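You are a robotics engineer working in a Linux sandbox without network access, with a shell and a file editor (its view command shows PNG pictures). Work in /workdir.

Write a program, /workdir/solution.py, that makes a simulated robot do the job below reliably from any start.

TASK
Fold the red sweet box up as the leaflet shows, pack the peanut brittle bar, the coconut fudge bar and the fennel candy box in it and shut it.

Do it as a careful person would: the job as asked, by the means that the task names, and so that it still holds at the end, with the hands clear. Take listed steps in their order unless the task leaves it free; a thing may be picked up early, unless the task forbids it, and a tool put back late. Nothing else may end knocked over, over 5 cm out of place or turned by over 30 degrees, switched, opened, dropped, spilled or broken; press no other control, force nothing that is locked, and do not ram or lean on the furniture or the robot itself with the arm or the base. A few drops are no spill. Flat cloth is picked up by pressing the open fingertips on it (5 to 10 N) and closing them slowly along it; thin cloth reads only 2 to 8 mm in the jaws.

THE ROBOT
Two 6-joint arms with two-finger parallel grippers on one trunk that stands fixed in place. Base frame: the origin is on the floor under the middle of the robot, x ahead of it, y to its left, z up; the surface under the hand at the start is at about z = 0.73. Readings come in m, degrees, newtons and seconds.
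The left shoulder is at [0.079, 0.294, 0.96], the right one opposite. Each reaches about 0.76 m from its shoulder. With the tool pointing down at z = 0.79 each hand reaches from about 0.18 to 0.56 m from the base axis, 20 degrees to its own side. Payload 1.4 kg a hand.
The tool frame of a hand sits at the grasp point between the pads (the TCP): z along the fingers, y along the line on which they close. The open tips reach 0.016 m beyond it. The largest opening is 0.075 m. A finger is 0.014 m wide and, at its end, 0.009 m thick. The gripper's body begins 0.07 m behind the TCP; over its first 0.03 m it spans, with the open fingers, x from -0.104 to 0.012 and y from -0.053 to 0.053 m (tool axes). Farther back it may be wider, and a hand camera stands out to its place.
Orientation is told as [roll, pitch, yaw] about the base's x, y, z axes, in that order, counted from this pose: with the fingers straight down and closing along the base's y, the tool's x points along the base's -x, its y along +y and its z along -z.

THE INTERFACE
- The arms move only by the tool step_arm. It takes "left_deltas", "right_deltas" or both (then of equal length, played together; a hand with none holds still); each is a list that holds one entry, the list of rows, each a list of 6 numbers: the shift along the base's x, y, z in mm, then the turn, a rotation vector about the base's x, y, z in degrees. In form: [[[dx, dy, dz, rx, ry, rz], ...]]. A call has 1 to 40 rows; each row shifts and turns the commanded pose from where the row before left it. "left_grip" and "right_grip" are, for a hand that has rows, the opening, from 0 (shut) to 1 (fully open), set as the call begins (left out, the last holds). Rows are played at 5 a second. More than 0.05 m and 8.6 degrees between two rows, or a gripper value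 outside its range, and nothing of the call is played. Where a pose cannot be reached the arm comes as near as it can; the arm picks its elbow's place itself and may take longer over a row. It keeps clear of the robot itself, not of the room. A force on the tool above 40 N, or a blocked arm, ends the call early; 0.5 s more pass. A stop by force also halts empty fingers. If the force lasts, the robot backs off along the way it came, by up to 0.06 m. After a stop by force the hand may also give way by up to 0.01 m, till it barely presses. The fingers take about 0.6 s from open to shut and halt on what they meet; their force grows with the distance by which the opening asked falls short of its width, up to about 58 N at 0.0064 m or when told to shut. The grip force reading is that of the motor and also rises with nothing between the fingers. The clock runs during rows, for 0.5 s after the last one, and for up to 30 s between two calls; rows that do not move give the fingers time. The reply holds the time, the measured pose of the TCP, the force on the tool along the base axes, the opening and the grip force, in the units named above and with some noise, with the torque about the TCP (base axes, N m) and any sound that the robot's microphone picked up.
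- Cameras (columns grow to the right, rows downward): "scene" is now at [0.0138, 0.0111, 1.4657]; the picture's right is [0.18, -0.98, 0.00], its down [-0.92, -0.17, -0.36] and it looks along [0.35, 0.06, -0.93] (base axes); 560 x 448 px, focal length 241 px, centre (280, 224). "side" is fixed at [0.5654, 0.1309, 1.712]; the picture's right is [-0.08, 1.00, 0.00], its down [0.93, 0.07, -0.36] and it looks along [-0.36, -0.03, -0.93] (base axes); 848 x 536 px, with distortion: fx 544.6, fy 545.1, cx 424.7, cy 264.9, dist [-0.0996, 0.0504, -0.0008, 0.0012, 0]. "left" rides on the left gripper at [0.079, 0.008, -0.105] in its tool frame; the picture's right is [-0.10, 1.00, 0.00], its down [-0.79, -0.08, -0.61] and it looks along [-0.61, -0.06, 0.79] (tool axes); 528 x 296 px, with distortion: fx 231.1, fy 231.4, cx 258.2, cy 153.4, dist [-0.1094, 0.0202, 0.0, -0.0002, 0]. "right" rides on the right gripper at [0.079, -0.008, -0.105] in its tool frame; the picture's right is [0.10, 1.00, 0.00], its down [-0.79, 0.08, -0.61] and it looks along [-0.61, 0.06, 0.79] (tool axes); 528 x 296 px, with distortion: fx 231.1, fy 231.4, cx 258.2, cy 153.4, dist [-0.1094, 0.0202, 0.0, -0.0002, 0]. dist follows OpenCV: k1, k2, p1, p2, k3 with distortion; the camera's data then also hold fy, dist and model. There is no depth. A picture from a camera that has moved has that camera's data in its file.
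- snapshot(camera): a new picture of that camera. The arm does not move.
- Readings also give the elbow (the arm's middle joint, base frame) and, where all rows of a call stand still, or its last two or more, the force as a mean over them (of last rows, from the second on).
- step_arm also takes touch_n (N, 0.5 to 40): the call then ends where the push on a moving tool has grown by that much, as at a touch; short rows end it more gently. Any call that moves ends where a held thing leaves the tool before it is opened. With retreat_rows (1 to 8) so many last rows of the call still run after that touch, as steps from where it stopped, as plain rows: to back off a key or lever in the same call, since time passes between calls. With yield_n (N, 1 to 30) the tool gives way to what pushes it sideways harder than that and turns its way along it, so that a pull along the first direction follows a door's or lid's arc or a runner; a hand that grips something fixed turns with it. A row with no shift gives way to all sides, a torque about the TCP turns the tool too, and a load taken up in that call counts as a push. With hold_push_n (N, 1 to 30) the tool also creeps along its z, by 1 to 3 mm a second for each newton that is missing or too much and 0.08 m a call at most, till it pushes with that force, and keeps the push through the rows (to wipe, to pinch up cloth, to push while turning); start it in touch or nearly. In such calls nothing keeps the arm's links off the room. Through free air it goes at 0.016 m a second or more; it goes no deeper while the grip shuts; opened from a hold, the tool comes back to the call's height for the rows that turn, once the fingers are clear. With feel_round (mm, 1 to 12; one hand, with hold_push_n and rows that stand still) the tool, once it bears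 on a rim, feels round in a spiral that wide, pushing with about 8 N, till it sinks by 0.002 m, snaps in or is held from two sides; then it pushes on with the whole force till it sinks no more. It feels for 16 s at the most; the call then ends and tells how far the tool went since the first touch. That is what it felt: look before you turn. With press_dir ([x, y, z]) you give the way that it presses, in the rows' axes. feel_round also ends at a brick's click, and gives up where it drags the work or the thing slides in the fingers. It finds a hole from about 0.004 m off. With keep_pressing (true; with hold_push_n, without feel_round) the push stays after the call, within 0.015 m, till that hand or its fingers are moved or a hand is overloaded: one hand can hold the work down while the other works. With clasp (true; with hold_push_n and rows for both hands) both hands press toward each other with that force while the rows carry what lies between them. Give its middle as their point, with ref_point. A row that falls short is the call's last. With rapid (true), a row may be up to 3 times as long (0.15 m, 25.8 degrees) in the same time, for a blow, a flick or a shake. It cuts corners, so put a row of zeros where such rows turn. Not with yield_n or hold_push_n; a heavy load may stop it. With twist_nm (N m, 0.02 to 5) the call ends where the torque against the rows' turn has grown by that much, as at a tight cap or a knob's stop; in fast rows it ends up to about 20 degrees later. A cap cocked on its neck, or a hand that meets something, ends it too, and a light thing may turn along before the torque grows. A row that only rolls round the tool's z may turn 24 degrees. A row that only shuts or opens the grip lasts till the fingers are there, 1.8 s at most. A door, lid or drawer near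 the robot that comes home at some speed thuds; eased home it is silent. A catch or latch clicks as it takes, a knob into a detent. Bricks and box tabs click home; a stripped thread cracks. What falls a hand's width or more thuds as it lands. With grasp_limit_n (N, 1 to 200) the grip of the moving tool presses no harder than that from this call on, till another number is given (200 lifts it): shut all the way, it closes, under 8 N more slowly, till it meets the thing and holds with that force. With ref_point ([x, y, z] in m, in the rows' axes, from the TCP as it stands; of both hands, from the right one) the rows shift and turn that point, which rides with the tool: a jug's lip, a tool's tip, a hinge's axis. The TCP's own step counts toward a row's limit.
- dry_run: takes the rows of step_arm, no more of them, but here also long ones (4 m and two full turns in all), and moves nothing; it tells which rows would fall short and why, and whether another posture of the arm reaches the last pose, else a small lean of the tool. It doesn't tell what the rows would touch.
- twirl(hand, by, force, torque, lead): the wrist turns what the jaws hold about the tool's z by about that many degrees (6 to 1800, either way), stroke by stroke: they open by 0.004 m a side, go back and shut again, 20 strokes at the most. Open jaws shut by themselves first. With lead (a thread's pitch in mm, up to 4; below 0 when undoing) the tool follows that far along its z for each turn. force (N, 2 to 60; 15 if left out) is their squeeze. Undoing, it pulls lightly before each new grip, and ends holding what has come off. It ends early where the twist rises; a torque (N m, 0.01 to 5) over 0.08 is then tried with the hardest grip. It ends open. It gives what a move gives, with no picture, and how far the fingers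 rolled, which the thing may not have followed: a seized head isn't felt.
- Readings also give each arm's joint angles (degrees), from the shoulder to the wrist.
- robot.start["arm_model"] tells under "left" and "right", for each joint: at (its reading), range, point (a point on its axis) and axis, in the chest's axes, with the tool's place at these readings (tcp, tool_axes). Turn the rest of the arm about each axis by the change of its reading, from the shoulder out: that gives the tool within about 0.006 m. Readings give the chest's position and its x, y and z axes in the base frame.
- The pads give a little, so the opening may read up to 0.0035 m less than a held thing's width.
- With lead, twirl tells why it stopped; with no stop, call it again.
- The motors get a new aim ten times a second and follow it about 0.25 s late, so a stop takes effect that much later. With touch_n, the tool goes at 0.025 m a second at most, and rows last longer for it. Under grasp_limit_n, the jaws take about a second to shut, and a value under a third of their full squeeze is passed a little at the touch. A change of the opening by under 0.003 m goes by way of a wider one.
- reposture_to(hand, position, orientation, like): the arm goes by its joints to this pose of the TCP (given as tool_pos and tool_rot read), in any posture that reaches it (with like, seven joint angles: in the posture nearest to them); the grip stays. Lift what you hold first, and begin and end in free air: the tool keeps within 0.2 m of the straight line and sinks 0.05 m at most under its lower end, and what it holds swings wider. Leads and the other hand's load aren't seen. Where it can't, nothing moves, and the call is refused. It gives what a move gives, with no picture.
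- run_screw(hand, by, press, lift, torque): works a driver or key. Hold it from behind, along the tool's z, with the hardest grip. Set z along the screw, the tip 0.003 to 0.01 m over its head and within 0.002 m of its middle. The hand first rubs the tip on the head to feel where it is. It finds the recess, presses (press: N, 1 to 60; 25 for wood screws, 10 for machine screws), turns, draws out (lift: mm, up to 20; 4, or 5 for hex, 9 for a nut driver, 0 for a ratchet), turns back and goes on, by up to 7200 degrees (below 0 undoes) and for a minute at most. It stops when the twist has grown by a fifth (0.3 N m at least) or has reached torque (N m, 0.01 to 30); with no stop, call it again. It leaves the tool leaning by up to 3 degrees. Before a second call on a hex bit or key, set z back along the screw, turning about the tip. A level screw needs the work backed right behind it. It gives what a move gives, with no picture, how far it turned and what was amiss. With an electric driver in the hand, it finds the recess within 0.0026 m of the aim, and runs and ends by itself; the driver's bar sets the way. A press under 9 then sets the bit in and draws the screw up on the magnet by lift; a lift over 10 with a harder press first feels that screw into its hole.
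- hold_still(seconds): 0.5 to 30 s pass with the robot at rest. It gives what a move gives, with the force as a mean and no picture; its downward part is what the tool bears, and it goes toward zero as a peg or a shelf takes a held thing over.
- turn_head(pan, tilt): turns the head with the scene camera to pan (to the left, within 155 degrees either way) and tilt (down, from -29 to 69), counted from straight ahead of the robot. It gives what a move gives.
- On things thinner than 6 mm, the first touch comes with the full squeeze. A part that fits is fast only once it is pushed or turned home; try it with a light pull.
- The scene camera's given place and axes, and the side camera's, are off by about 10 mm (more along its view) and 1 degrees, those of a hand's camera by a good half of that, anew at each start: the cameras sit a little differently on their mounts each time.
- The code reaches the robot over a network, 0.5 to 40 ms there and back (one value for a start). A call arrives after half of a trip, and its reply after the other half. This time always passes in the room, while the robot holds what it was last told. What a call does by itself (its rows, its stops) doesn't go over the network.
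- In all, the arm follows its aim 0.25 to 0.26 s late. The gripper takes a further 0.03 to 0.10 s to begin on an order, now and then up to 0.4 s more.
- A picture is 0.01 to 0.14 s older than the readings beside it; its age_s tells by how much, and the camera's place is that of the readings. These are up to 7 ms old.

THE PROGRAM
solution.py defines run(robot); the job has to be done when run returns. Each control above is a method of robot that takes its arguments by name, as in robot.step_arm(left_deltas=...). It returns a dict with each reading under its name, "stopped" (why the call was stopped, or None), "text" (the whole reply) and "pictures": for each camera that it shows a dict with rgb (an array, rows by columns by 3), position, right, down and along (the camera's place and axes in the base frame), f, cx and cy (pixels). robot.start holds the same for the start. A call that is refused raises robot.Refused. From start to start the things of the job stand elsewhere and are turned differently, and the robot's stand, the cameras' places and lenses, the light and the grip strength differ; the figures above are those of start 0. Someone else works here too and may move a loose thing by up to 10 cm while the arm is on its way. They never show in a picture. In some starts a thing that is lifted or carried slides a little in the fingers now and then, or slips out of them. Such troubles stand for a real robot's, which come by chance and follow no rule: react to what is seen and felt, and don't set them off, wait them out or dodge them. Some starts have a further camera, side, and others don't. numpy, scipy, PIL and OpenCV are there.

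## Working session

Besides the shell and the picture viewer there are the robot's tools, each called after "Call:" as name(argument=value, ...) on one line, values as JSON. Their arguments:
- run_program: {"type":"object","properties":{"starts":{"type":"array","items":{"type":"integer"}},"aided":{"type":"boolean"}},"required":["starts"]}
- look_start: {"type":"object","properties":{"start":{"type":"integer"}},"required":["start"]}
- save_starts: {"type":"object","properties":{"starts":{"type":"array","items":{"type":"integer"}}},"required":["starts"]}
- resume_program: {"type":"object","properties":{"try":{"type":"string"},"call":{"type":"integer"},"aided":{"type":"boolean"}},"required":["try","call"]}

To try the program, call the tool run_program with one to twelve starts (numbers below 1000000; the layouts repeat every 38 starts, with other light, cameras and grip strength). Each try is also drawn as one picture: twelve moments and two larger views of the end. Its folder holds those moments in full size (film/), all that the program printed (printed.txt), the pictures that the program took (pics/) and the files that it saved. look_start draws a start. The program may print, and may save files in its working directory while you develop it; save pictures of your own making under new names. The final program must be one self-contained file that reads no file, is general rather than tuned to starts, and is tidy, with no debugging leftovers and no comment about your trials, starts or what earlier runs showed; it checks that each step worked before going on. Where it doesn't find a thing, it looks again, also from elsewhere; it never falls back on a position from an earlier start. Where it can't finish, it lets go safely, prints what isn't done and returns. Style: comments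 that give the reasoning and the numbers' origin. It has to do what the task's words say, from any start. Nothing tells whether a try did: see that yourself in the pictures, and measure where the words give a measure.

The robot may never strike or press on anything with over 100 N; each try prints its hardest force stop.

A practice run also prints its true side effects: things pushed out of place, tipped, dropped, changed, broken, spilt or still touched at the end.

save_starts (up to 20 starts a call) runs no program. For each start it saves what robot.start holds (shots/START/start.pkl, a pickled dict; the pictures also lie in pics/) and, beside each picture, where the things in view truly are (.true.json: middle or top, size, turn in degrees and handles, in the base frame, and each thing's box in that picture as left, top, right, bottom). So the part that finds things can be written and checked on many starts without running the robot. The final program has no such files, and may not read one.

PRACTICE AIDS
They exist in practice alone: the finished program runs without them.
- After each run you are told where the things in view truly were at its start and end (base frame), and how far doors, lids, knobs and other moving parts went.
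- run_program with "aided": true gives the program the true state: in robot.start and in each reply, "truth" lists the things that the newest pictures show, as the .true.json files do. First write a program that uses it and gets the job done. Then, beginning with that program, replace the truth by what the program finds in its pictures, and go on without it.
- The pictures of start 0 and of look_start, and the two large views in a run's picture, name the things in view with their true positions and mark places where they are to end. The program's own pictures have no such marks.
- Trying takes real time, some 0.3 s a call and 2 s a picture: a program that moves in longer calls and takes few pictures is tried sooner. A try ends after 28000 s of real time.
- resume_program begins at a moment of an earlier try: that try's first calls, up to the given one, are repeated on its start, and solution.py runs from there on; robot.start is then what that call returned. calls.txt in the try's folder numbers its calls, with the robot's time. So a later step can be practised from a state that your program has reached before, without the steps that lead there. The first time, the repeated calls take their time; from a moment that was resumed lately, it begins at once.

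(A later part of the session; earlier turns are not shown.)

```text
truly, at the end (base frame, m): red sweet box middle [0.361, -0.014, 0.731], turned -97.0 degrees; peanut brittle bar middle [0.358, -0.014, 0.741], turned -98.0 degrees; red sweet box inside top [0.365, -0.014, 0.733], turned -97.0 degrees; coconut fudge bar middle [0.355, -0.012, 0.757], turned -97.0 degrees; fennel candy box middle [0.352, -0.012, 0.775], turned 82.0 degrees; red sweet box lid middle [0.361, -0.014, 0.794], turned to 91.2 degrees (shut 90.0, open 0.0); red sweet box left wall top middle [0.372, 0.076, 0.797], turned to 81.0 degrees (shut 90.0, open 0.0); red sweet box front wall middle [0.302, -0.006, 0.764], turned to 89.1 degrees (shut 90.0, open 0.0); red sweet box tuck flap middle [0.305, -0.007, 0.763], turned to 88.4 degrees (shut 90.0, open 0.0); red sweet box left lid wing middle [0.371, 0.063, 0.77], turned to 100.6 degrees (shut 90.0, open 0.0); red sweet box left front ear middle [0.339, 0.08, 0.763], turned to 89.5 degrees (shut 90.0, open 0.0); red sweet box right wall top middle [0.349, -0.103, 0.797], turned to 81.4 degrees (shut 90.0, open 0.0); red sweet box left inner wall middle [0.371, 0.072, 0.766], turned to 98.3 degrees (shut 90.0, open 0.0); red sweet box left outer wall middle [0.372, 0.079, 0.764], turned to 89.6 degrees (shut 90.0, open 0.0); red sweet box right lid wing middle [0.352, -0.091, 0.77], turned to 100.6 degrees (shut 90.0, open 0.0); red sweet box right front ear middle [0.316, -0.099, 0.763], turned to 89.5 degrees (shut 90.0, open 0.0)
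truly, parts that move: red sweet box left front ear turns from 90 (shut) to 0 (open) degrees: -0 at the start, -43.3 to 150.7 on the way, 89.5 at the end; red sweet box front wall turns from 90 (shut) to 0 (open) degrees: 0 at the start, 0 to 152.2 on the way, 89.1 at the end; red sweet box left inner wall turns from 90 (shut) to 0 (open) degrees: 0 at the start, 0 to 111.5 on the way, 98.3 at the end; red sweet box left outer wall turns from 90 (shut) to 0 (open) degrees: -0 at the start, -0.1 to 90.4 on the way, 89.6 at the end; red sweet box left wall top turns from 90 (shut) to 0 (open) degrees: 0 at the start, -1.6 to 94.7 on the way, 81 at the end; red sweet box right front ear turns from 90 (shut) to 0 (open) degrees: -0 at the start, -43.3 to 156.2 on the way, 89.5 at the end; red sweet box left back ear turns from 90 (shut) to 0 (open) degrees: 0 at the start, -27.8 to 161.5 on the way, 89.6 at the end; red sweet box back wall turns from 90 (shut) to 0 (open) degrees: -0 at the start, -0 to 147.9 on the way, 91.1 at the end
The box is packed and shut.

start 387: the program ran to its end; ended at 1808 s after 961 calls; force stops 1, the hardest at 40 N; side effects: none; picture: runs/103_start387/film.png
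truly, at the start (base frame, m): red sweet box middle [0.343, -0.135, 0.731], turned -91.0 degrees; peanut brittle bar middle [0.203, 0.191, 0.738], turned -147.0 degrees; red sweet box inside top [0.347, -0.136, 0.733], turned -91.0 degrees; coconut fudge bar middle [0.346, 0.244, 0.738], turned 168.0 degrees; fennel candy box middle [0.417, 0.146, 0.739], turned 170.0 degrees; red sweet box back wall middle [0.435, -0.138, 0.731], turned to -0.0 degrees (shut 90.0, open 0.0); red sweet box front wall middle [0.252, -0.133, 0.731], turned to 0.0 degrees (shut 90.0, open 0.0); red sweet box right outer wall middle [0.34, -0.261, 0.731], turned to -0.0 degrees (shut 90.0, open 0.0); red sweet box left inner wall middle [0.348, 0.062, 0.731], turned to 0.0 degrees (shut 90.0, open 0.0); red sweet box right back ear middle [0.431, -0.254, 0.731], turned to 0.0 degrees (shut 90.0, open 0.0); red sweet box left outer wall middle [0.346, -0.01, 0.731], turned to -0.0 degrees (shut 90.0, open 0.0); red sweet box left back ear middle [0.436, -0.021, 0.731], turned to 0.0 degrees (shut 90.0, open 0.0); red sweet box lid middle [0.525, -0.14, 0.731], turned to -0.0 degrees (shut 90.0, open 0.0); red sweet box left wall top middle [0.347, 0.026, 0.731], turned to 0.0 degrees (shut 90.0, open 0.0); red sweet box right wall top middle [0.339, -0.297, 0.731], turned to 0.0 degrees (shut 90.0, open 0.0); red sweet box right front ear middle [0.25, -0.25, 0.731], turned to -0.0 degrees (shut 90.0, open 0.0)
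truly, at the end (base frame, m): red sweet box middle [0.335, 0.006, 0.731], turned -71.0 degrees; peanut brittle bar middle [0.327, 0.003, 0.741], turned -72.0 degrees; red sweet box inside top [0.338, 0.008, 0.733], turned -71.0 degrees; coconut fudge bar middle [0.326, 0.004, 0.757], turned 108.0 degrees; fennel candy box middle [0.326, 0.006, 0.775], turned 110.0 degrees; red sweet box left wall top middle [0.305, 0.091, 0.797], turned to 82.4 degrees (shut 90.0, open 0.0); red sweet box left outer wall middle [0.304, 0.095, 0.764], turned to 89.6 degrees (shut 90.0, open 0.0); red sweet box left inner wall middle [0.306, 0.088, 0.765], turned to 96.9 degrees (shut 90.0, open 0.0); red sweet box left back ear middle [0.335, 0.102, 0.762], turned to 89.5 degrees (shut 90.0, open 0.0); red sweet box left lid wing middle [0.31, 0.08, 0.77], turned to 100.4 degrees (shut 90.0, open 0.0); red sweet box left front ear middle [0.274, 0.081, 0.763], turned to 89.5 degrees (shut 90.0, open 0.0); red sweet box lid middle [0.335, 0.006, 0.794], turned to 91.3 degrees (shut 90.0, open 0.0); red sweet box back wall middle [0.39, 0.025, 0.764], turned to 91.0 degrees (shut 90.0, open 0.0); red sweet box tuck flap middle [0.281, -0.012, 0.763], turned to 88.3 degrees (shut 90.0, open 0.0); red sweet box front wall middle [0.279, -0.013, 0.764], turned to 89.3 degrees (shut 90.0, open 0.0); red sweet box right lid wing middle [0.361, -0.066, 0.771], turned to 102.5 degrees (shut 90.0, open 0.0)
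truly, parts that move: red sweet box back wall turns from 90 (shut) to 0 (open) degrees: -0 at the start, -0.1 to 148.3 on the way, 91 at the end; red sweet box front wall turns from 90 (shut) to 0 (open) degrees: 0 at the start, 0 to 153.6 on the way, 89.3 at the end; red sweet box right outer wall turns from 90 (shut) to 0 (open) degrees: -0 at the start, -1.3 to 90.4 on the way, 89.6 at the end; red sweet box left inner wall turns from 90 (shut) to 0 (open) degrees: 0 at the start, -0.4 to 112.1 on the way, 96.9 at the end; red sweet box right back ear turns from 90 (shut) to 0 (open) degrees: 0 at the start, -25.6 to 158.1 on the way, 89.5 at the end; red sweet box left outer wall turns from 90 (shut) to 0 (open) degrees: -0 at the start, -0.1 to 90.4 on the way, 89.6 at the end; red sweet box left back ear turns from 90 (shut) to 0 (open) degrees: 0 at the start, -28.7 to 160.3 on the way, 89.5 at the end; red sweet box lid turns from 90 (shut) to 0 (open) degrees: -0 at the start, -5 to 91.4 on the way, 91.3 at the end
Trying to raise the front wall: stopped in row 2 (right hand): the force on the tool passed its limit at 40 N (the readings are from after the stop); the commanded pose is now the measured one
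Trying to fold in the front ears: the left hand finds no clear way
The box is packed and shut.

start 389: the program ran to its end; ended at 1686 s after 940 calls; force stops 1, the hardest at 40 N; side effects: none; picture: runs/103_start389/film.png
truly, at the start (base frame, m): red sweet box middle [0.312, -0.024, 0.731], turned -103.0 degrees; peanut brittle bar middle [0.349, 0.37, 0.738], turned -179.0 degrees; red sweet box inside top [0.316, -0.025, 0.733], turned -103.0 degrees; coconut fudge bar middle [0.375, 0.249, 0.738], turned 128.0 degrees; fennel candy box middle [0.477, 0.155, 0.739], turned 179.0 degrees; red sweet box front wall middle [0.223, -0.004, 0.731], turned to 0.0 degrees (shut 90.0, open 0.0); red sweet box left front ear middle [0.251, 0.109, 0.731], turned to -0.0 degrees (shut 90.0, open 0.0); red sweet box left outer wall middle [0.341, 0.099, 0.731], turned to -0.0 degrees (shut 90.0, open 0.0); red sweet box back wall middle [0.401, -0.045, 0.731], turned to -0.0 degrees (shut 90.0, open 0.0); red sweet box right front ear middle [0.198, -0.117, 0.731], turned to -0.0 degrees (shut 90.0, open 0.0); red sweet box right outer wall middle [0.284, -0.147, 0.731], turned to -0.0 degrees (shut 90.0, open 0.0); red sweet box left wall top middle [0.349, 0.134, 0.731], turned to 0.0 degrees (shut 90.0, open 0.0); red sweet box left back ear middle [0.426, 0.069, 0.731], turned to 0.0 degrees (shut 90.0, open 0.0); red sweet box right wall top middle [0.276, -0.182, 0.731], turned to 0.0 degrees (shut 90.0, open 0.0); red sweet box right back ear middle [0.374, -0.158, 0.731], turned to 0.0 degrees (shut 90.0, open 0.0); red sweet box left inner wall middle [0.357, 0.168, 0.731], turned to 0.0 degrees (shut 90.0, open 0.0)
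truly, at the end (base frame, m): red sweet box middle [0.42, 0.038, 0.731], turned -84.0 degrees; red sweet box inside top [0.424, 0.038, 0.733], turned -84.0 degrees; coconut fudge bar middle [0.413, 0.039, 0.757], turned 97.0 degrees; fennel candy box middle [0.409, 0.039, 0.775], turned 94.0 degrees; red sweet box front wall middle [0.36, 0.032, 0.764], turned to 89.2 degrees (shut 90.0, open 0.0); red sweet box tuck flap middle [0.363, 0.032, 0.763], turned to 88.4 degrees (shut 90.0, open 0.0); red sweet box lid middle [0.42, 0.038, 0.794], turned to 91.2 degrees (shut 90.0, open 0.0); red sweet box left front ear middle [0.377, 0.124, 0.763], turned to 89.5 degrees (shut 90.0, open 0.0); red sweet box left wall top middle [0.41, 0.128, 0.797], turned to 81.8 degrees (shut 90.0, open 0.0); red sweet box left lid wing middle [0.412, 0.115, 0.77], turned to 100.6 degrees (shut 90.0, open 0.0); red sweet box left inner wall middle [0.41, 0.124, 0.765], turned to 97.5 degrees (shut 90.0, open 0.0); red sweet box left outer wall middle [0.41, 0.131, 0.764], turned to 89.6 degrees (shut 90.0, open 0.0); red sweet box right front ear middle [0.396, -0.055, 0.763], turned to 89.5 degrees (shut 90.0, open 0.0); red sweet box right wall top middle [0.429, -0.052, 0.797], turned to 83.3 degrees (shut 90.0, open 0.0); red sweet box left back ear middle [0.442, 0.131, 0.762], turned to 89.5 degrees (shut 90.0, open 0.0); red sweet box right lid wing middle [0.429, -0.039, 0.77], turned to 100.5 degrees (shut 90.0, open 0.0)
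truly, parts that move: red sweet box front wall turns from 90 (shut) to 0 (open) degrees: 0 at the start, 0 to 153.9 on the way, 89.2 at the end; red sweet box left front ear turns from 90 (shut) to 0 (open) degrees: -0 at the start, -49.7 to 151.1 on the way, 89.5 at the end; red sweet box left outer wall turns from 90 (shut) to 0 (open) degrees: -0 at the start, -0.1 to 90.4 on the way, 89.6 at the end; red sweet box back wall turns from 90 (shut) to 0 (open) degrees: -0 at the start, -0 to 148.3 on the way, 91.1 at the end; red sweet box right front ear turns from 90 (shut) to 0 (open) degrees: -0 at the start, -49.7 to 150.9 on the way, 89.5 at the end; red sweet box right outer wall turns from 90 (shut) to 0 (open) degrees: -0 at the start, -0.2 to 90.4 on the way, 89.6 at the end; red sweet box left wall top turns from 90 (shut) to 0 (open) degrees: 0 at the start, -1.4 to 98.4 on the way, 81.8 at the end; red sweet box left back ear turns from 90 (shut) to 0 (open) degrees: 0 at the start, -25.7 to 160.7 on the way, 89.5 at the end
Trying to raise the front wall: stopped in row 4 (right hand): the force on the tool passed its limit at 40 N (the readings are from after the stop); the commanded pose is now the measured one
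Trying to fold in the front ears: the right hand fell short
Trying to fold in the front ears: the left hand finds no clear way
The box is packed and shut.

start 410: the program ran to its end; ended at 1651 s after 878 calls; force stops 1, the hardest at 40 N; side effects: none; picture: runs/103_start410/film.png
truly, at the start (base frame, m): red sweet box middle [0.321, -0.125, 0.731], turned -105.0 degrees; peanut brittle bar middle [0.39, 0.217, 0.738], turned 142.0 degrees; red sweet box inside top [0.324, -0.126, 0.733], turned -105.0 degrees; coconut fudge bar middle [0.514, 0.274, 0.738], turned -136.0 degrees; fennel candy box middle [0.498, 0.118, 0.739], turned 114.0 degrees; red sweet box left inner wall middle [0.372, 0.065, 0.731], turned to 0.0 degrees (shut 90.0, open 0.0); red sweet box left wall top middle [0.363, 0.031, 0.731], turned to 0.0 degrees (shut 90.0, open 0.0); red sweet box front wall middle [0.233, -0.102, 0.731], turned to 0.0 degrees (shut 90.0, open 0.0); red sweet box left front ear middle [0.264, 0.01, 0.731], turned to -0.0 degrees (shut 90.0, open 0.0); red sweet box left outer wall middle [0.354, -0.004, 0.731], turned to -0.0 degrees (shut 90.0, open 0.0); red sweet box right front ear middle [0.203, -0.214, 0.731], turned to -0.0 degrees (shut 90.0, open 0.0); red sweet box back wall middle [0.409, -0.149, 0.731], turned to -0.0 degrees (shut 90.0, open 0.0); red sweet box left back ear middle [0.438, -0.037, 0.731], turned to 0.0 degrees (shut 90.0, open 0.0); red sweet box right outer wall middle [0.288, -0.247, 0.731], turned to -0.0 degrees (shut 90.0, open 0.0); red sweet box right wall top middle [0.278, -0.282, 0.731], turned to 0.0 degrees (shut 90.0, open 0.0); red sweet box right back ear middle [0.377, -0.261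, 0.731], turned to 0.0 degrees (shut 90.0, open 0.0)
truly, at the end (base frame, m): red sweet box middle [0.396, -0.021, 0.731], turned -88.0 degrees; peanut brittle bar middle [0.382, -0.022, 0.741], turned 94.0 degrees; red sweet box inside top [0.4, -0.021, 0.733], turned -88.0 degrees; coconut fudge bar middle [0.382, -0.023, 0.757], turned 92.0 degrees; fennel candy box middle [0.384, -0.018, 0.775], turned 92.0 degrees; red sweet box right wall top middle [0.4, -0.111, 0.797], turned to 82.0 degrees (shut 90.0, open 0.0); red sweet box lid middle [0.397, -0.021, 0.794], turned to 91.3 degrees (shut 90.0, open 0.0); red sweet box right lid wing middle [0.4, -0.098, 0.77], turned to 100.5 degrees (shut 90.0, open 0.0); red sweet box right front ear middle [0.366, -0.112, 0.763], turned to 89.5 degrees (shut 90.0, open 0.0); red sweet box right inner wall middle [0.399, -0.107, 0.765], turned to 97.3 degrees (shut 90.0, open 0.0); red sweet box right outer wall middle [0.4, -0.114, 0.764], turned to 89.6 degrees (shut 90.0, open 0.0); red sweet box front wall middle [0.337, -0.023, 0.764], turned to 89.2 degrees (shut 90.0, open 0.0); red sweet box tuck flap middle [0.34, -0.023, 0.763], turned to 88.3 degrees (shut 90.0, open 0.0); red sweet box left wall top middle [0.393, 0.069, 0.797], turned to 81.4 degrees (shut 90.0, open 0.0); red sweet box back wall middle [0.455, -0.019, 0.764], turned to 91.0 degrees (shut 90.0, open 0.0); red sweet box left lid wing middle [0.394, 0.057, 0.77], turned to 100.5 degrees (shut 90.0, open 0.0)
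truly, parts that move: red sweet box left inner wall turns from 90 (shut) to 0 (open) degrees: 0 at the start, -1.1 to 110.9 on the way, 97.9 at the end; red sweet box left wall top turns from 90 (shut) to 0 (open) degrees: 0 at the start, -2.6 to 98.4 on the way, 81.4 at the end; red sweet box front wall turns from 90 (shut) to 0 (open) degrees: 0 at the start, 0 to 153.8 on the way, 89.2 at the end; red sweet box left front ear turns from 90 (shut) to 0 (open) degrees: -0 at the start, -49.5 to 149.8 on the way, 89.5 at the end; red sweet box left outer wall turns from 90 (shut) to 0 (open) degrees: -0 at the start, -0.1 to 90.4 on the way, 89.6 at the end; red sweet box right front ear turns from 90 (shut) to 0 (open) degrees: -0 at the start, -49.5 to 149.9 on the way, 89.5 at the end; red sweet box back wall turns from 90 (shut) to 0 (open) degrees: -0 at the start, -0.1 to 148 on the way, 91 at the end; red sweet box left back ear turns from 90 (shut) to 0 (open) degrees: 0 at the start, -27.8 to 160.6 on the way, 89.5 at the end
Trying to fold in the lid's wings: the jaws missed the card
Trying to shut the lid: stopped in row 2 (right hand): the force on the tool passed its limit at 40 N (the readings are from after the stop); the commanded pose is now the measured one
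The box is packed and shut.

start 413: the program ran to its end; ended at 2190 s after 1139 calls; force stops 1, the hardest at 40 N; side effects: none; picture: runs/103_start413/film.png
truly, at the start (base frame, m): red sweet box middle [0.365, -0.169, 0.731], turned -90.0 degrees; peanut brittle bar middle [0.238, 0.175, 0.738], turned 135.0 degrees; red sweet box inside top [0.369, -0.169, 0.733], turned -90.0 degrees; coconut fudge bar middle [0.355, 0.248, 0.738], turned 115.0 degrees; fennel candy box middle [0.454, 0.126, 0.739], turned -75.0 degrees; red sweet box left inner wall middle [0.365, 0.028, 0.731], turned to 0.0 degrees (shut 90.0, open 0.0); red sweet box front wall middle [0.274, -0.17, 0.731], turned to 0.0 degrees (shut 90.0, open 0.0); red sweet box left front ear middle [0.275, -0.053, 0.731], turned to -0.0 degrees (shut 90.0, open 0.0); red sweet box left wall top middle [0.365, -0.007, 0.731], turned to 0.0 degrees (shut 90.0, open 0.0); red sweet box left outer wall middle [0.365, -0.043, 0.731], turned to -0.0 degrees (shut 90.0, open 0.0); red sweet box back wall middle [0.457, -0.169, 0.731], turned to -0.0 degrees (shut 90.0, open 0.0); red sweet box right front ear middle [0.276, -0.286, 0.731], turned to -0.0 degrees (shut 90.0, open 0.0); red sweet box left back ear middle [0.455, -0.053, 0.731], turned to 0.0 degrees (shut 90.0, open 0.0); red sweet box right outer wall middle [0.366, -0.295, 0.731], turned to -0.0 degrees (shut 90.0, open 0.0); red sweet box right wall top middle [0.366, -0.331, 0.731], turned to 0.0 degrees (shut 90.0, open 0.0); red sweet box right back ear middle [0.456, -0.285, 0.731], turned to 0.0 degrees (shut 90.0, open 0.0)
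truly, at the end (base frame, m): red sweet box middle [0.327, -0.042, 0.731], turned -96.0 degrees; peanut brittle bar middle [0.319, -0.041, 0.741], turned 85.0 degrees; red sweet box inside top [0.331, -0.042, 0.733], turned -96.0 degrees; coconut fudge bar middle [0.319, -0.042, 0.757], turned 84.0 degrees; fennel candy box middle [0.319, -0.043, 0.775], turned -95.0 degrees; red sweet box right wall top middle [0.318, -0.132, 0.797], turned to 81.3 degrees (shut 90.0, open 0.0); red sweet box lid middle [0.328, -0.042, 0.794], turned to 91.1 degrees (shut 90.0, open 0.0); red sweet box right lid wing middle [0.32, -0.119, 0.77], turned to 100.1 degrees (shut 90.0, open 0.0); red sweet box right inner wall middle [0.318, -0.128, 0.766], turned to 98.0 degrees (shut 90.0, open 0.0); red sweet box back wall middle [0.385, -0.048, 0.764], turned to 91.2 degrees (shut 90.0, open 0.0); red sweet box right outer wall middle [0.318, -0.135, 0.764], turned to 89.6 degrees (shut 90.0, open 0.0); red sweet box right front ear middle [0.285, -0.128, 0.763], turned to 89.5 degrees (shut 90.0, open 0.0); red sweet box tuck flap middle [0.271, -0.036, 0.763], turned to 88.5 degrees (shut 90.0, open 0.0); red sweet box front wall middle [0.268, -0.036, 0.764], turned to 89.2 degrees (shut 90.0, open 0.0); red sweet box left wall top middle [0.337, 0.048, 0.797], turned to 80.8 degrees (shut 90.0, open 0.0); red sweet box left lid wing middle [0.336, 0.034, 0.771], turned to 103.1 degrees (shut 90.0, open 0.0)
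truly, parts that move: red sweet box left inner wall turns from 90 (shut) to 0 (open) degrees: 0 at the start, -0.8 to 112.5 on the way, 98.5 at the end; red sweet box front wall turns from 90 (shut) to 0 (open) degrees: 0 at the start, 0 to 153 on the way, 89.2 at the end; red sweet box left front ear turns from 90 (shut) to 0 (open) degrees: -0 at the start, -46.5 to 150 on the way, 89.5 at the end; red sweet box left wall top turns from 90 (shut) to 0 (open) degrees: 0 at the start, -1.2 to 98.6 on the way, 80.8 at the end; red sweet box left outer wall turns from 90 (shut) to 0 (open) degrees: -0 at the start, -0.1 to 90.4 on the way, 89.6 at the end; red sweet box back wall turns from 90 (shut) to 0 (open) degrees: -0 at the start, -0.1 to 148.2 on the way, 91.2 at the end; red sweet box right front ear turns from 90 (shut) to 0 (open) degrees: -0 at the start, -46.5 to 150.3 on the way, 89.5 at the end; red sweet box left back ear turns from 90 (shut) to 0 (open) degrees: 0 at the start, -28.1 to 159.6 on the way, 89.5 at the end
Trying to raise the back wall: stopped in row 2 (right hand): the force on the tool passed its limit at 40 N (the readings are from after the stop); the commanded pose is now the measured one
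Trying to raise the back wall: the right arm cannot reach
The box is packed and shut.
```

```bash
cd /workdir; ls runs | tail -15; ls runs/103_start381; cat runs/103_start381/printed.txt; cmp solution.py solution_103.py && echo same
```

```text
102_start32
102_start36
102_start37
103_start380
103_start381
103_start383
103_start384
103_start387
103_start389
103_start392
103_start396
103_start398
103_start410
103_start413
103_start414
calls.txt
film
film.png
pics
printed.txt
solution.py
Trying to fold in the back ears: the jaws missed the coconut fudge bar
Trying to pack the coconut fudge bar: the coconut fudge bar slipped out
Trying to fold the tuck flap: the box does not look as it should
Trying to fold the tuck flap: the box does not look as it should
Trying to fold the tuck flap: the jaws missed the card
Trying to fold the tuck flap: the jaws missed the card
Trying to fold the tuck flap: the jaws missed the card
Not done: fold the tuck flap, shut the lid.
same
```

View /workdir/runs/103_start381/film.png

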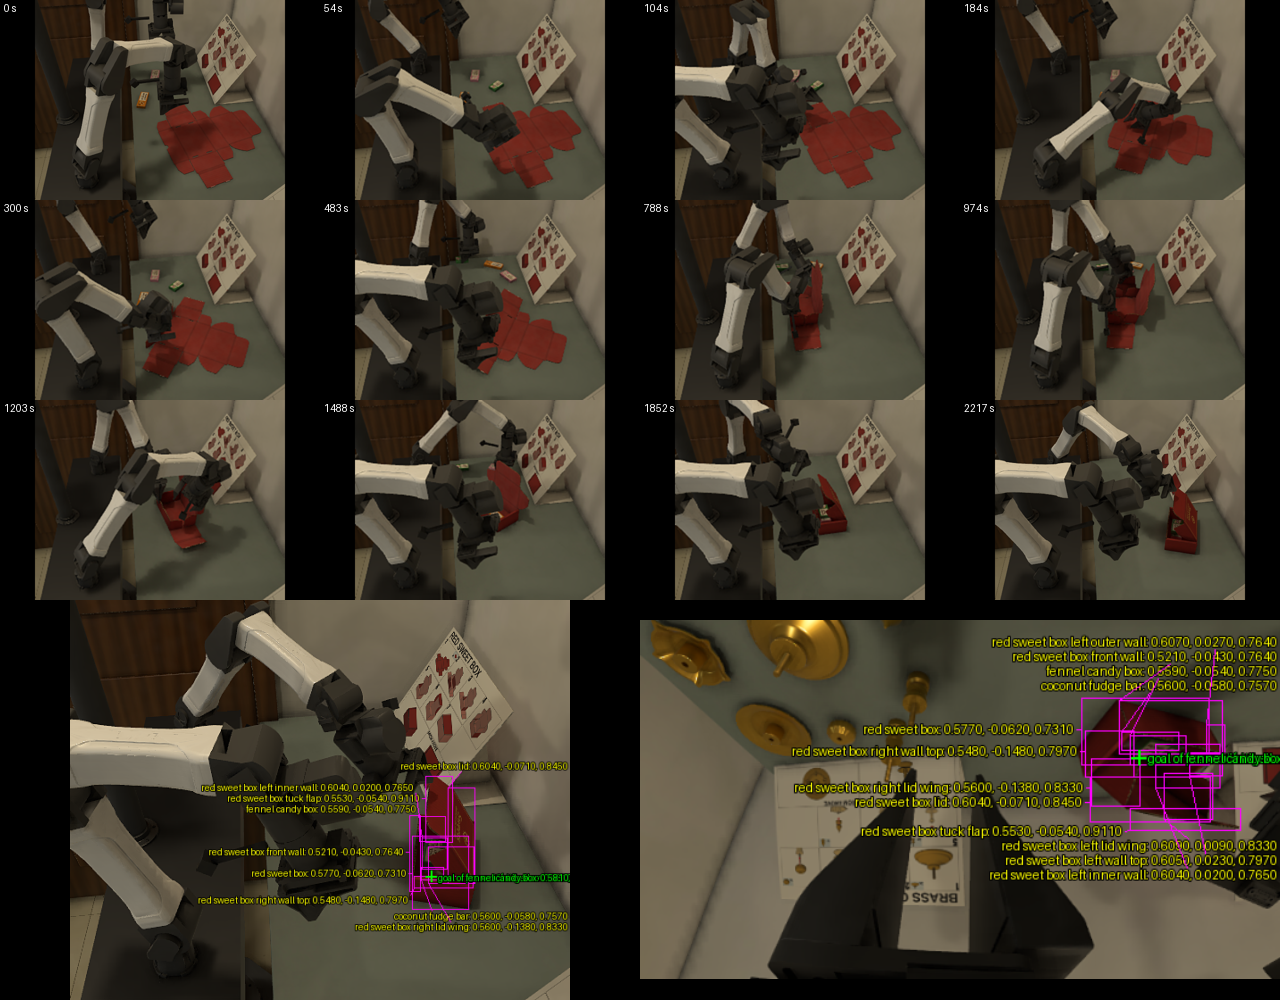

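```bash
cd /workdir; wc -l src/*.py; grep -n "def " src/80_fold.py src/90_run.py; ls runs/103_start381/pics | grep png | tail -50; wc -l runs/103_start381/calls.txt
```

```text
   180 src/10_geometry.py
   100 src/20_blank.py
   163 src/30_arm.py
   338 src/40_hand.py
   389 src/50_sight.py
   338 src/60_job.py
   342 src/70_place.py
   196 src/75_sweets.py
   531 src/80_fold.py
    48 src/90_run.py
  2625 total
src/80_fold.py:10:def touch(name, angles, spot, turn, width=0):
src/80_fold.py:23:def fingertip(width):
src/80_fold.py:27:def keyed(keys, value):
src/80_fold.py:37:    def __init__(self, edge, out, turn, tilt):
src/80_fold.py:42:    def leaning(self, angle):
src/80_fold.py:45:    def inner(self, width):
src/80_fold.py:48:    def poses(self):
src/80_fold.py:52:    def pressing(self):
src/80_fold.py:56:    def play(self, hand):
src/80_fold.py:83:def scoop_poses(grip, angle, length, reach):
src/80_fold.py:92:def scoop(hand, poses):
src/80_fold.py:100:def release(hand, width, distance):
src/80_fold.py:107:def front_pinch(angle, reach=44):
src/80_fold.py:111:def back_pinch(angle, reach=39):
src/80_fold.py:117:def overfolding_place(hand, wall, grip):
src/80_fold.py:124:def overfold(hand, grip, start, place, end, force, point):
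src/80_fold.py:140:def fold_front(job):
src/80_fold.py:158:def fold_back(job):
src/80_fold.py:159:    def lift(angle):
src/80_fold.py:185:def fold_ear(job, side, wall):
src/80_fold.py:189:    def pose_at(angle):
src/80_fold.py:207:def straighten_back(job, side):
src/80_fold.py:209:    def pose_at(back, lid):
src/80_fold.py:227:def side_angles(outer, top, inner):
src/80_fold.py:234:def side_pinch(total, reach=40, outer=0):
src/80_fold.py:239:def top_pinch(outer, top, depth=160):
src/80_fold.py:245:def crease_side(job, side):
src/80_fold.py:247:    def lift(total):
src/80_fold.py:250:    def measure():
src/80_fold.py:262:    def pose_at(outer, total):
src/80_fold.py:284:def cage(outer, top, inner):
src/80_fold.py:295:def astride(height, width=9):
src/80_fold.py:300:def roll_side(job, side):
src/80_fold.py:319:def press_tabs(hand):
src/80_fold.py:336:def press_side(job, side):
src/80_fold.py:345:def tabs_clicked(job):
src/80_fold.py:349:def rolled_up(job, side):
src/80_fold.py:354:def fold_side(job, side):
src/80_fold.py:372:def side_locked(job, side):
src/80_fold.py:389:def fold_wing(job, side):
src/80_fold.py:391:    def turn():
src/80_fold.py:394:    def pose_at(angle):
src/80_fold.py:399:    def squeezing():
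src/80_fold.py:420:def fold_flap(job):
src/80_fold.py:421:    def pose_at(lid, flap):
src/80_fold.py:442:def on_flap(back, lid, flap, reach):
src/80_fold.py:446:def roof(lid, reach, pitch):
src/80_fold.py:454:def shutting_poses():
src/80_fold.py:463:def tuck_lid(job):
src/80_fold.py:470:    def pose_at(more, flap, width, reach=33):
src/80_fold.py:501:def press_home(hand):
src/80_fold.py:512:def press_lid(job):
src/80_fold.py:523:def shut_lid(job):
src/90_run.py:3:def stages(job):
src/90_run.py:5:    def past(name, angle, side=RIGHT):
src/90_run.py:22:def persist(job, aim, reached, step, tries):
src/90_run.py:41:def run(robot):
585_left.png
588_left.png
596_left.png
609_left.png
612_left.png
620_left.png
642_left.png
645_left.png
660_right.png
677_right.png
680_right.png
697_right.png
700_right.png
726_right.png
729_right.png
737_right.png
749_right.png
752_right.png
776_right.png
779_right.png
789_left.png
792_left.png
795_left.png
798_left.png
812_left.png
815_left.png
818_left.png
821_left.png
836_left.png
839_left.png
842_left.png
845_left.png
859_left.png
862_left.png
865_left.png
868_left.png
871_left.png
884_left.png
887_left.png
890_left.png
902_right.png
924_right.png
927_right.png
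930_right.png
940_left.png
952_left.png
974_left.png
977_left.png
995_left.png
998_left.png
1064 runs/103_start381/calls.txt
```

```bash
cd /workdir; sed -n '/def fold_wing/,$p' src/80_fold.py | head -420
```

```text
def fold_wing(job, side):
    """One finger sweeps the wing round from behind; the jaws then squeeze it flat on the lid."""
    def turn():
        return rx(job.angles['back'] - 90) @ tilted(62, 0, 90)

    def pose_at(angle):
        # At first the push bends the lid forward with the wing.
        angles = {'back': job.angles['back'] + 4 * max(cos(angle), 0), 'lid': 8 * cos(max(angle, 0)), 'wing': angle}
        return touch('wing', angles, (128, 181), turn(), 55)

    def squeezing():
        return at(put(panel('lid', {'back': job.angles['back']}), vector(42, 181, 5)), turn())

    poses = [moved(backed(pose_at(-30), 40), 30 * X), pose_at(-30), pose_at(50), pose_at(135), squeezing()]
    hand = arrange(job, poses, [side], held=True)
    start = min(hand.angles['wing'] - 30, 20)
    hand.approach(moved(backed(pose_at(start), 40), 30 * X), 55)
    hand.expect({'wing': 100})
    hand.move(pose_at(start), step=15)
    push = 4
    for end in (20, 50, 90, 135):
        direction = -vector(sin(end), cos(end), 0)
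        hand.move(*map(pose_at, ramp(start, end, 4)), force=push * direction, point=fingertip(55), step=12)
        start, push = end, hand.insist(fingertip(55), direction)
    hand.move(squeezing(), force=0, grip=0, wait=4)
    job.wait(4)
    hand.move(grip=60, wait=2)
    hand.move(moved(hand.there(), (75, -10, 0)), step=15)
    hand.move(backed(hand.there(), 40))


def fold_flap(job):
    def pose_at(lid, flap):
        angles = {'back': job.angles['back'], 'lid': lid, 'flap': flap}
        return pinch('flap', angles, (0, 271.5), rx(-90) @ tilted(35, 0, 90))

    # A lid that stands ajar is bent back as well, for only an upright one can be tucked in. That would tip a loose box.
    ajar, start = job.angles['lid'] > AJAR, (job.angles['lid'], job.angles['flap'])
    end, rest = ((-start[0] / 2 - 6, 88), (0, start[1])) if ajar else ((-6, 88), (0, 48))
    poses = [moved(backed(pose_at(*start), 40), 25 * Z), pose_at(*start), pose_at(*end)]
    hand = arrange(job, poses if ajar else poses + shutting_poses(), held=ajar)
    start = job.angles['lid'], job.angles['flap']
    hand.approach(moved(backed(pose_at(*start), 40), 25 * Z), 40)
    hand.expect({'lid': rest[0], 'flap': rest[1]})
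    hand.move(backed(pose_at(*start), 30), pose_at(*start), step=15)
    shut_jaws(hand)
    hand.move(force=0 if ajar else 6)
    bend(hand, pose_at, start, end, vector(0, 2, -1) if ajar else 6)
    job.wait(6 if ajar else 3)
    bend(hand, pose_at, end, rest, 0)
    release(hand, 34, 55)


def on_flap(back, lid, flap, reach):
    return put(panel('flap', {'back': back, 'lid': lid, 'flap': flap}), vector(0, 238.5 + reach, 0))


def roof(lid, reach, pitch):
    """The pose and opening with the fingertips on the roof that the lid makes with the flap, folded to 114."""
    front, top = on_flap(90, lid, 114, reach), panel('lid', {'back': 90, 'lid': lid})
    across = vector(0, cos(pitch), sin(pitch))
    width = (top[:3, 3] - front) @ top[:3, 2] / (across @ top[:3, 2])
    return at(front + across * width / 2, rx(pitch) @ tilted(35, 0, 90), CORNER), width


def shutting_poses():
    first = at(on_flap(90, 0, 47, 33), tilted(35, 0, 90), CORNER + 27 * Y)
    return [moved(first, 50 * Z), first, roof(36, 42, 0)[0], roof(66, 39, 14)[0], PRESSING]


REAR = CORNER - Y * OPEN / 2
PRESSING = at((0, 15, 68), tilted(35, 0, 90), REAR)         # the rear one of the open fingers on the shut lid


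def tuck_lid(job):
    """One finger bends the flap under the lid, and the two keep it so while they lower the lid. So the flap's tip
    comes down inside the front wall; then the rear finger presses the lid home."""
    side = RIGHT if job.done.count(tuck_lid) % 2 else LEFT          # where both hands can, they take turns
    hand = arrange(job, shutting_poses(), (side, -side))
    back, lid, flap = (job.angles[name] for name in ('back', 'lid', 'flap'))

    def pose_at(more, flap, width, reach=33):
        return at(on_flap(back, lid + more, flap, reach), tilted(35, 0, 90), CORNER + Y * width / 2)

    hand.approach(moved(pose_at(0, flap, 54), (0, -1, 53)), 54)
    hand.expect(SHUT, *UNTUCKED)
    hand.move(moved(pose_at(0, flap, 54), (0, 4, 8)), step=15)
    hand.move(pose_at(2, max(flap, 65), 54), pose_at(6, 92, 54), force=5, point=CORNER + 27 * Y, step=10)
    hand.move(pose_at(8, 97, 40, 38), grip=40, wait=1)
    pose, width = roof(lid + 12, 42, 0)
    hand.move(pose, force=vector(0, 2.5, -6), point=CORNER, step=6, wait=3)
    for angle, reach, pitch in ((25, 42, 0), (36, 42, 0), (46, 42, 5), (56, 41, 10), (66, 39, 14)):
        if angle > lid + 16:
            pose, width = roof(angle, reach, pitch)
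            hand.move(pose, grip=width, force=vector(0, 1.5, -6), point=CORNER, step=8)
            if put(hand.here(), CORNER)[2] > put(pose, CORNER)[2] + 13:     # a free lid holds the hand up by half that
                hand.expect(JAMMED, *UNTUCKED)
                raise Trouble('the lid has jammed')
    for _ in range(5):
        short = put(hand.here(), CORNER + Y * width / 2)[2] - 72       # lower, the flap is well inside the front wall
        if short < 2:
            break
        hand.move(moved(hand.there(), -min(short + 2, 8) * Z), step=4)
    # The front finger lets go only when the rear one has the lid down at 70 degrees or so. That takes 8 N.
    rear = CORNER - Y * hand.width / 2
    spot = vector(0, min(put(hand.here(), rear)[1], 22), 79)
    hand.move(at(spot, rx(4) @ tilted(35, 0, 90), rear), force=vector(0, -1, -8), point=rear, step=3)
    hand.insist(rear, -Z, 13)
    hand.move(at(spot, tilted(35, 0, 90), REAR), grip=OPEN, step=4)
    press_home(hand)


def press_home(hand):
    hand.move(PRESSING, force=7, point=REAR, step=5)
    hand.insist(REAR, -Z, 12)
    if put(hand.here(), REAR)[2] < 76:
        hand.job.wait(8)
    else:                                                   # the flap stands on the front wall
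        hand.expect(*UNTUCKED)
    hand.move(moved(hand.here(), 2 * Z), force=0)
    hand.move(moved(hand.there(), (0, -5, 70)), step=15)


def press_lid(job):
    """For a lid that is tucked in, but not home. It covers the front wall, so the box stays where it is."""
    poses = moved(PRESSING, np.outer((60, 0), Z))
    hand = max(job.hands.values(), key=lambda hand: hand.ease(hand.world(poses)).min())
    job.let_go()
    hand.clear_way()
    hand.approach(poses[0], OPEN)
    hand.expect(SHUT, *UNTUCKED)
    press_home(hand)


def shut_lid(job):
    if job.angles['lid'] > TUCKED:
        step = press_lid
    elif job.angles['lid'] > AJAR and job.done[-2:] != [fold_flap] * 2:
        step = fold_flap
    else:
        step = tuck_lid
    job.done.append(step)
    step(job)
```

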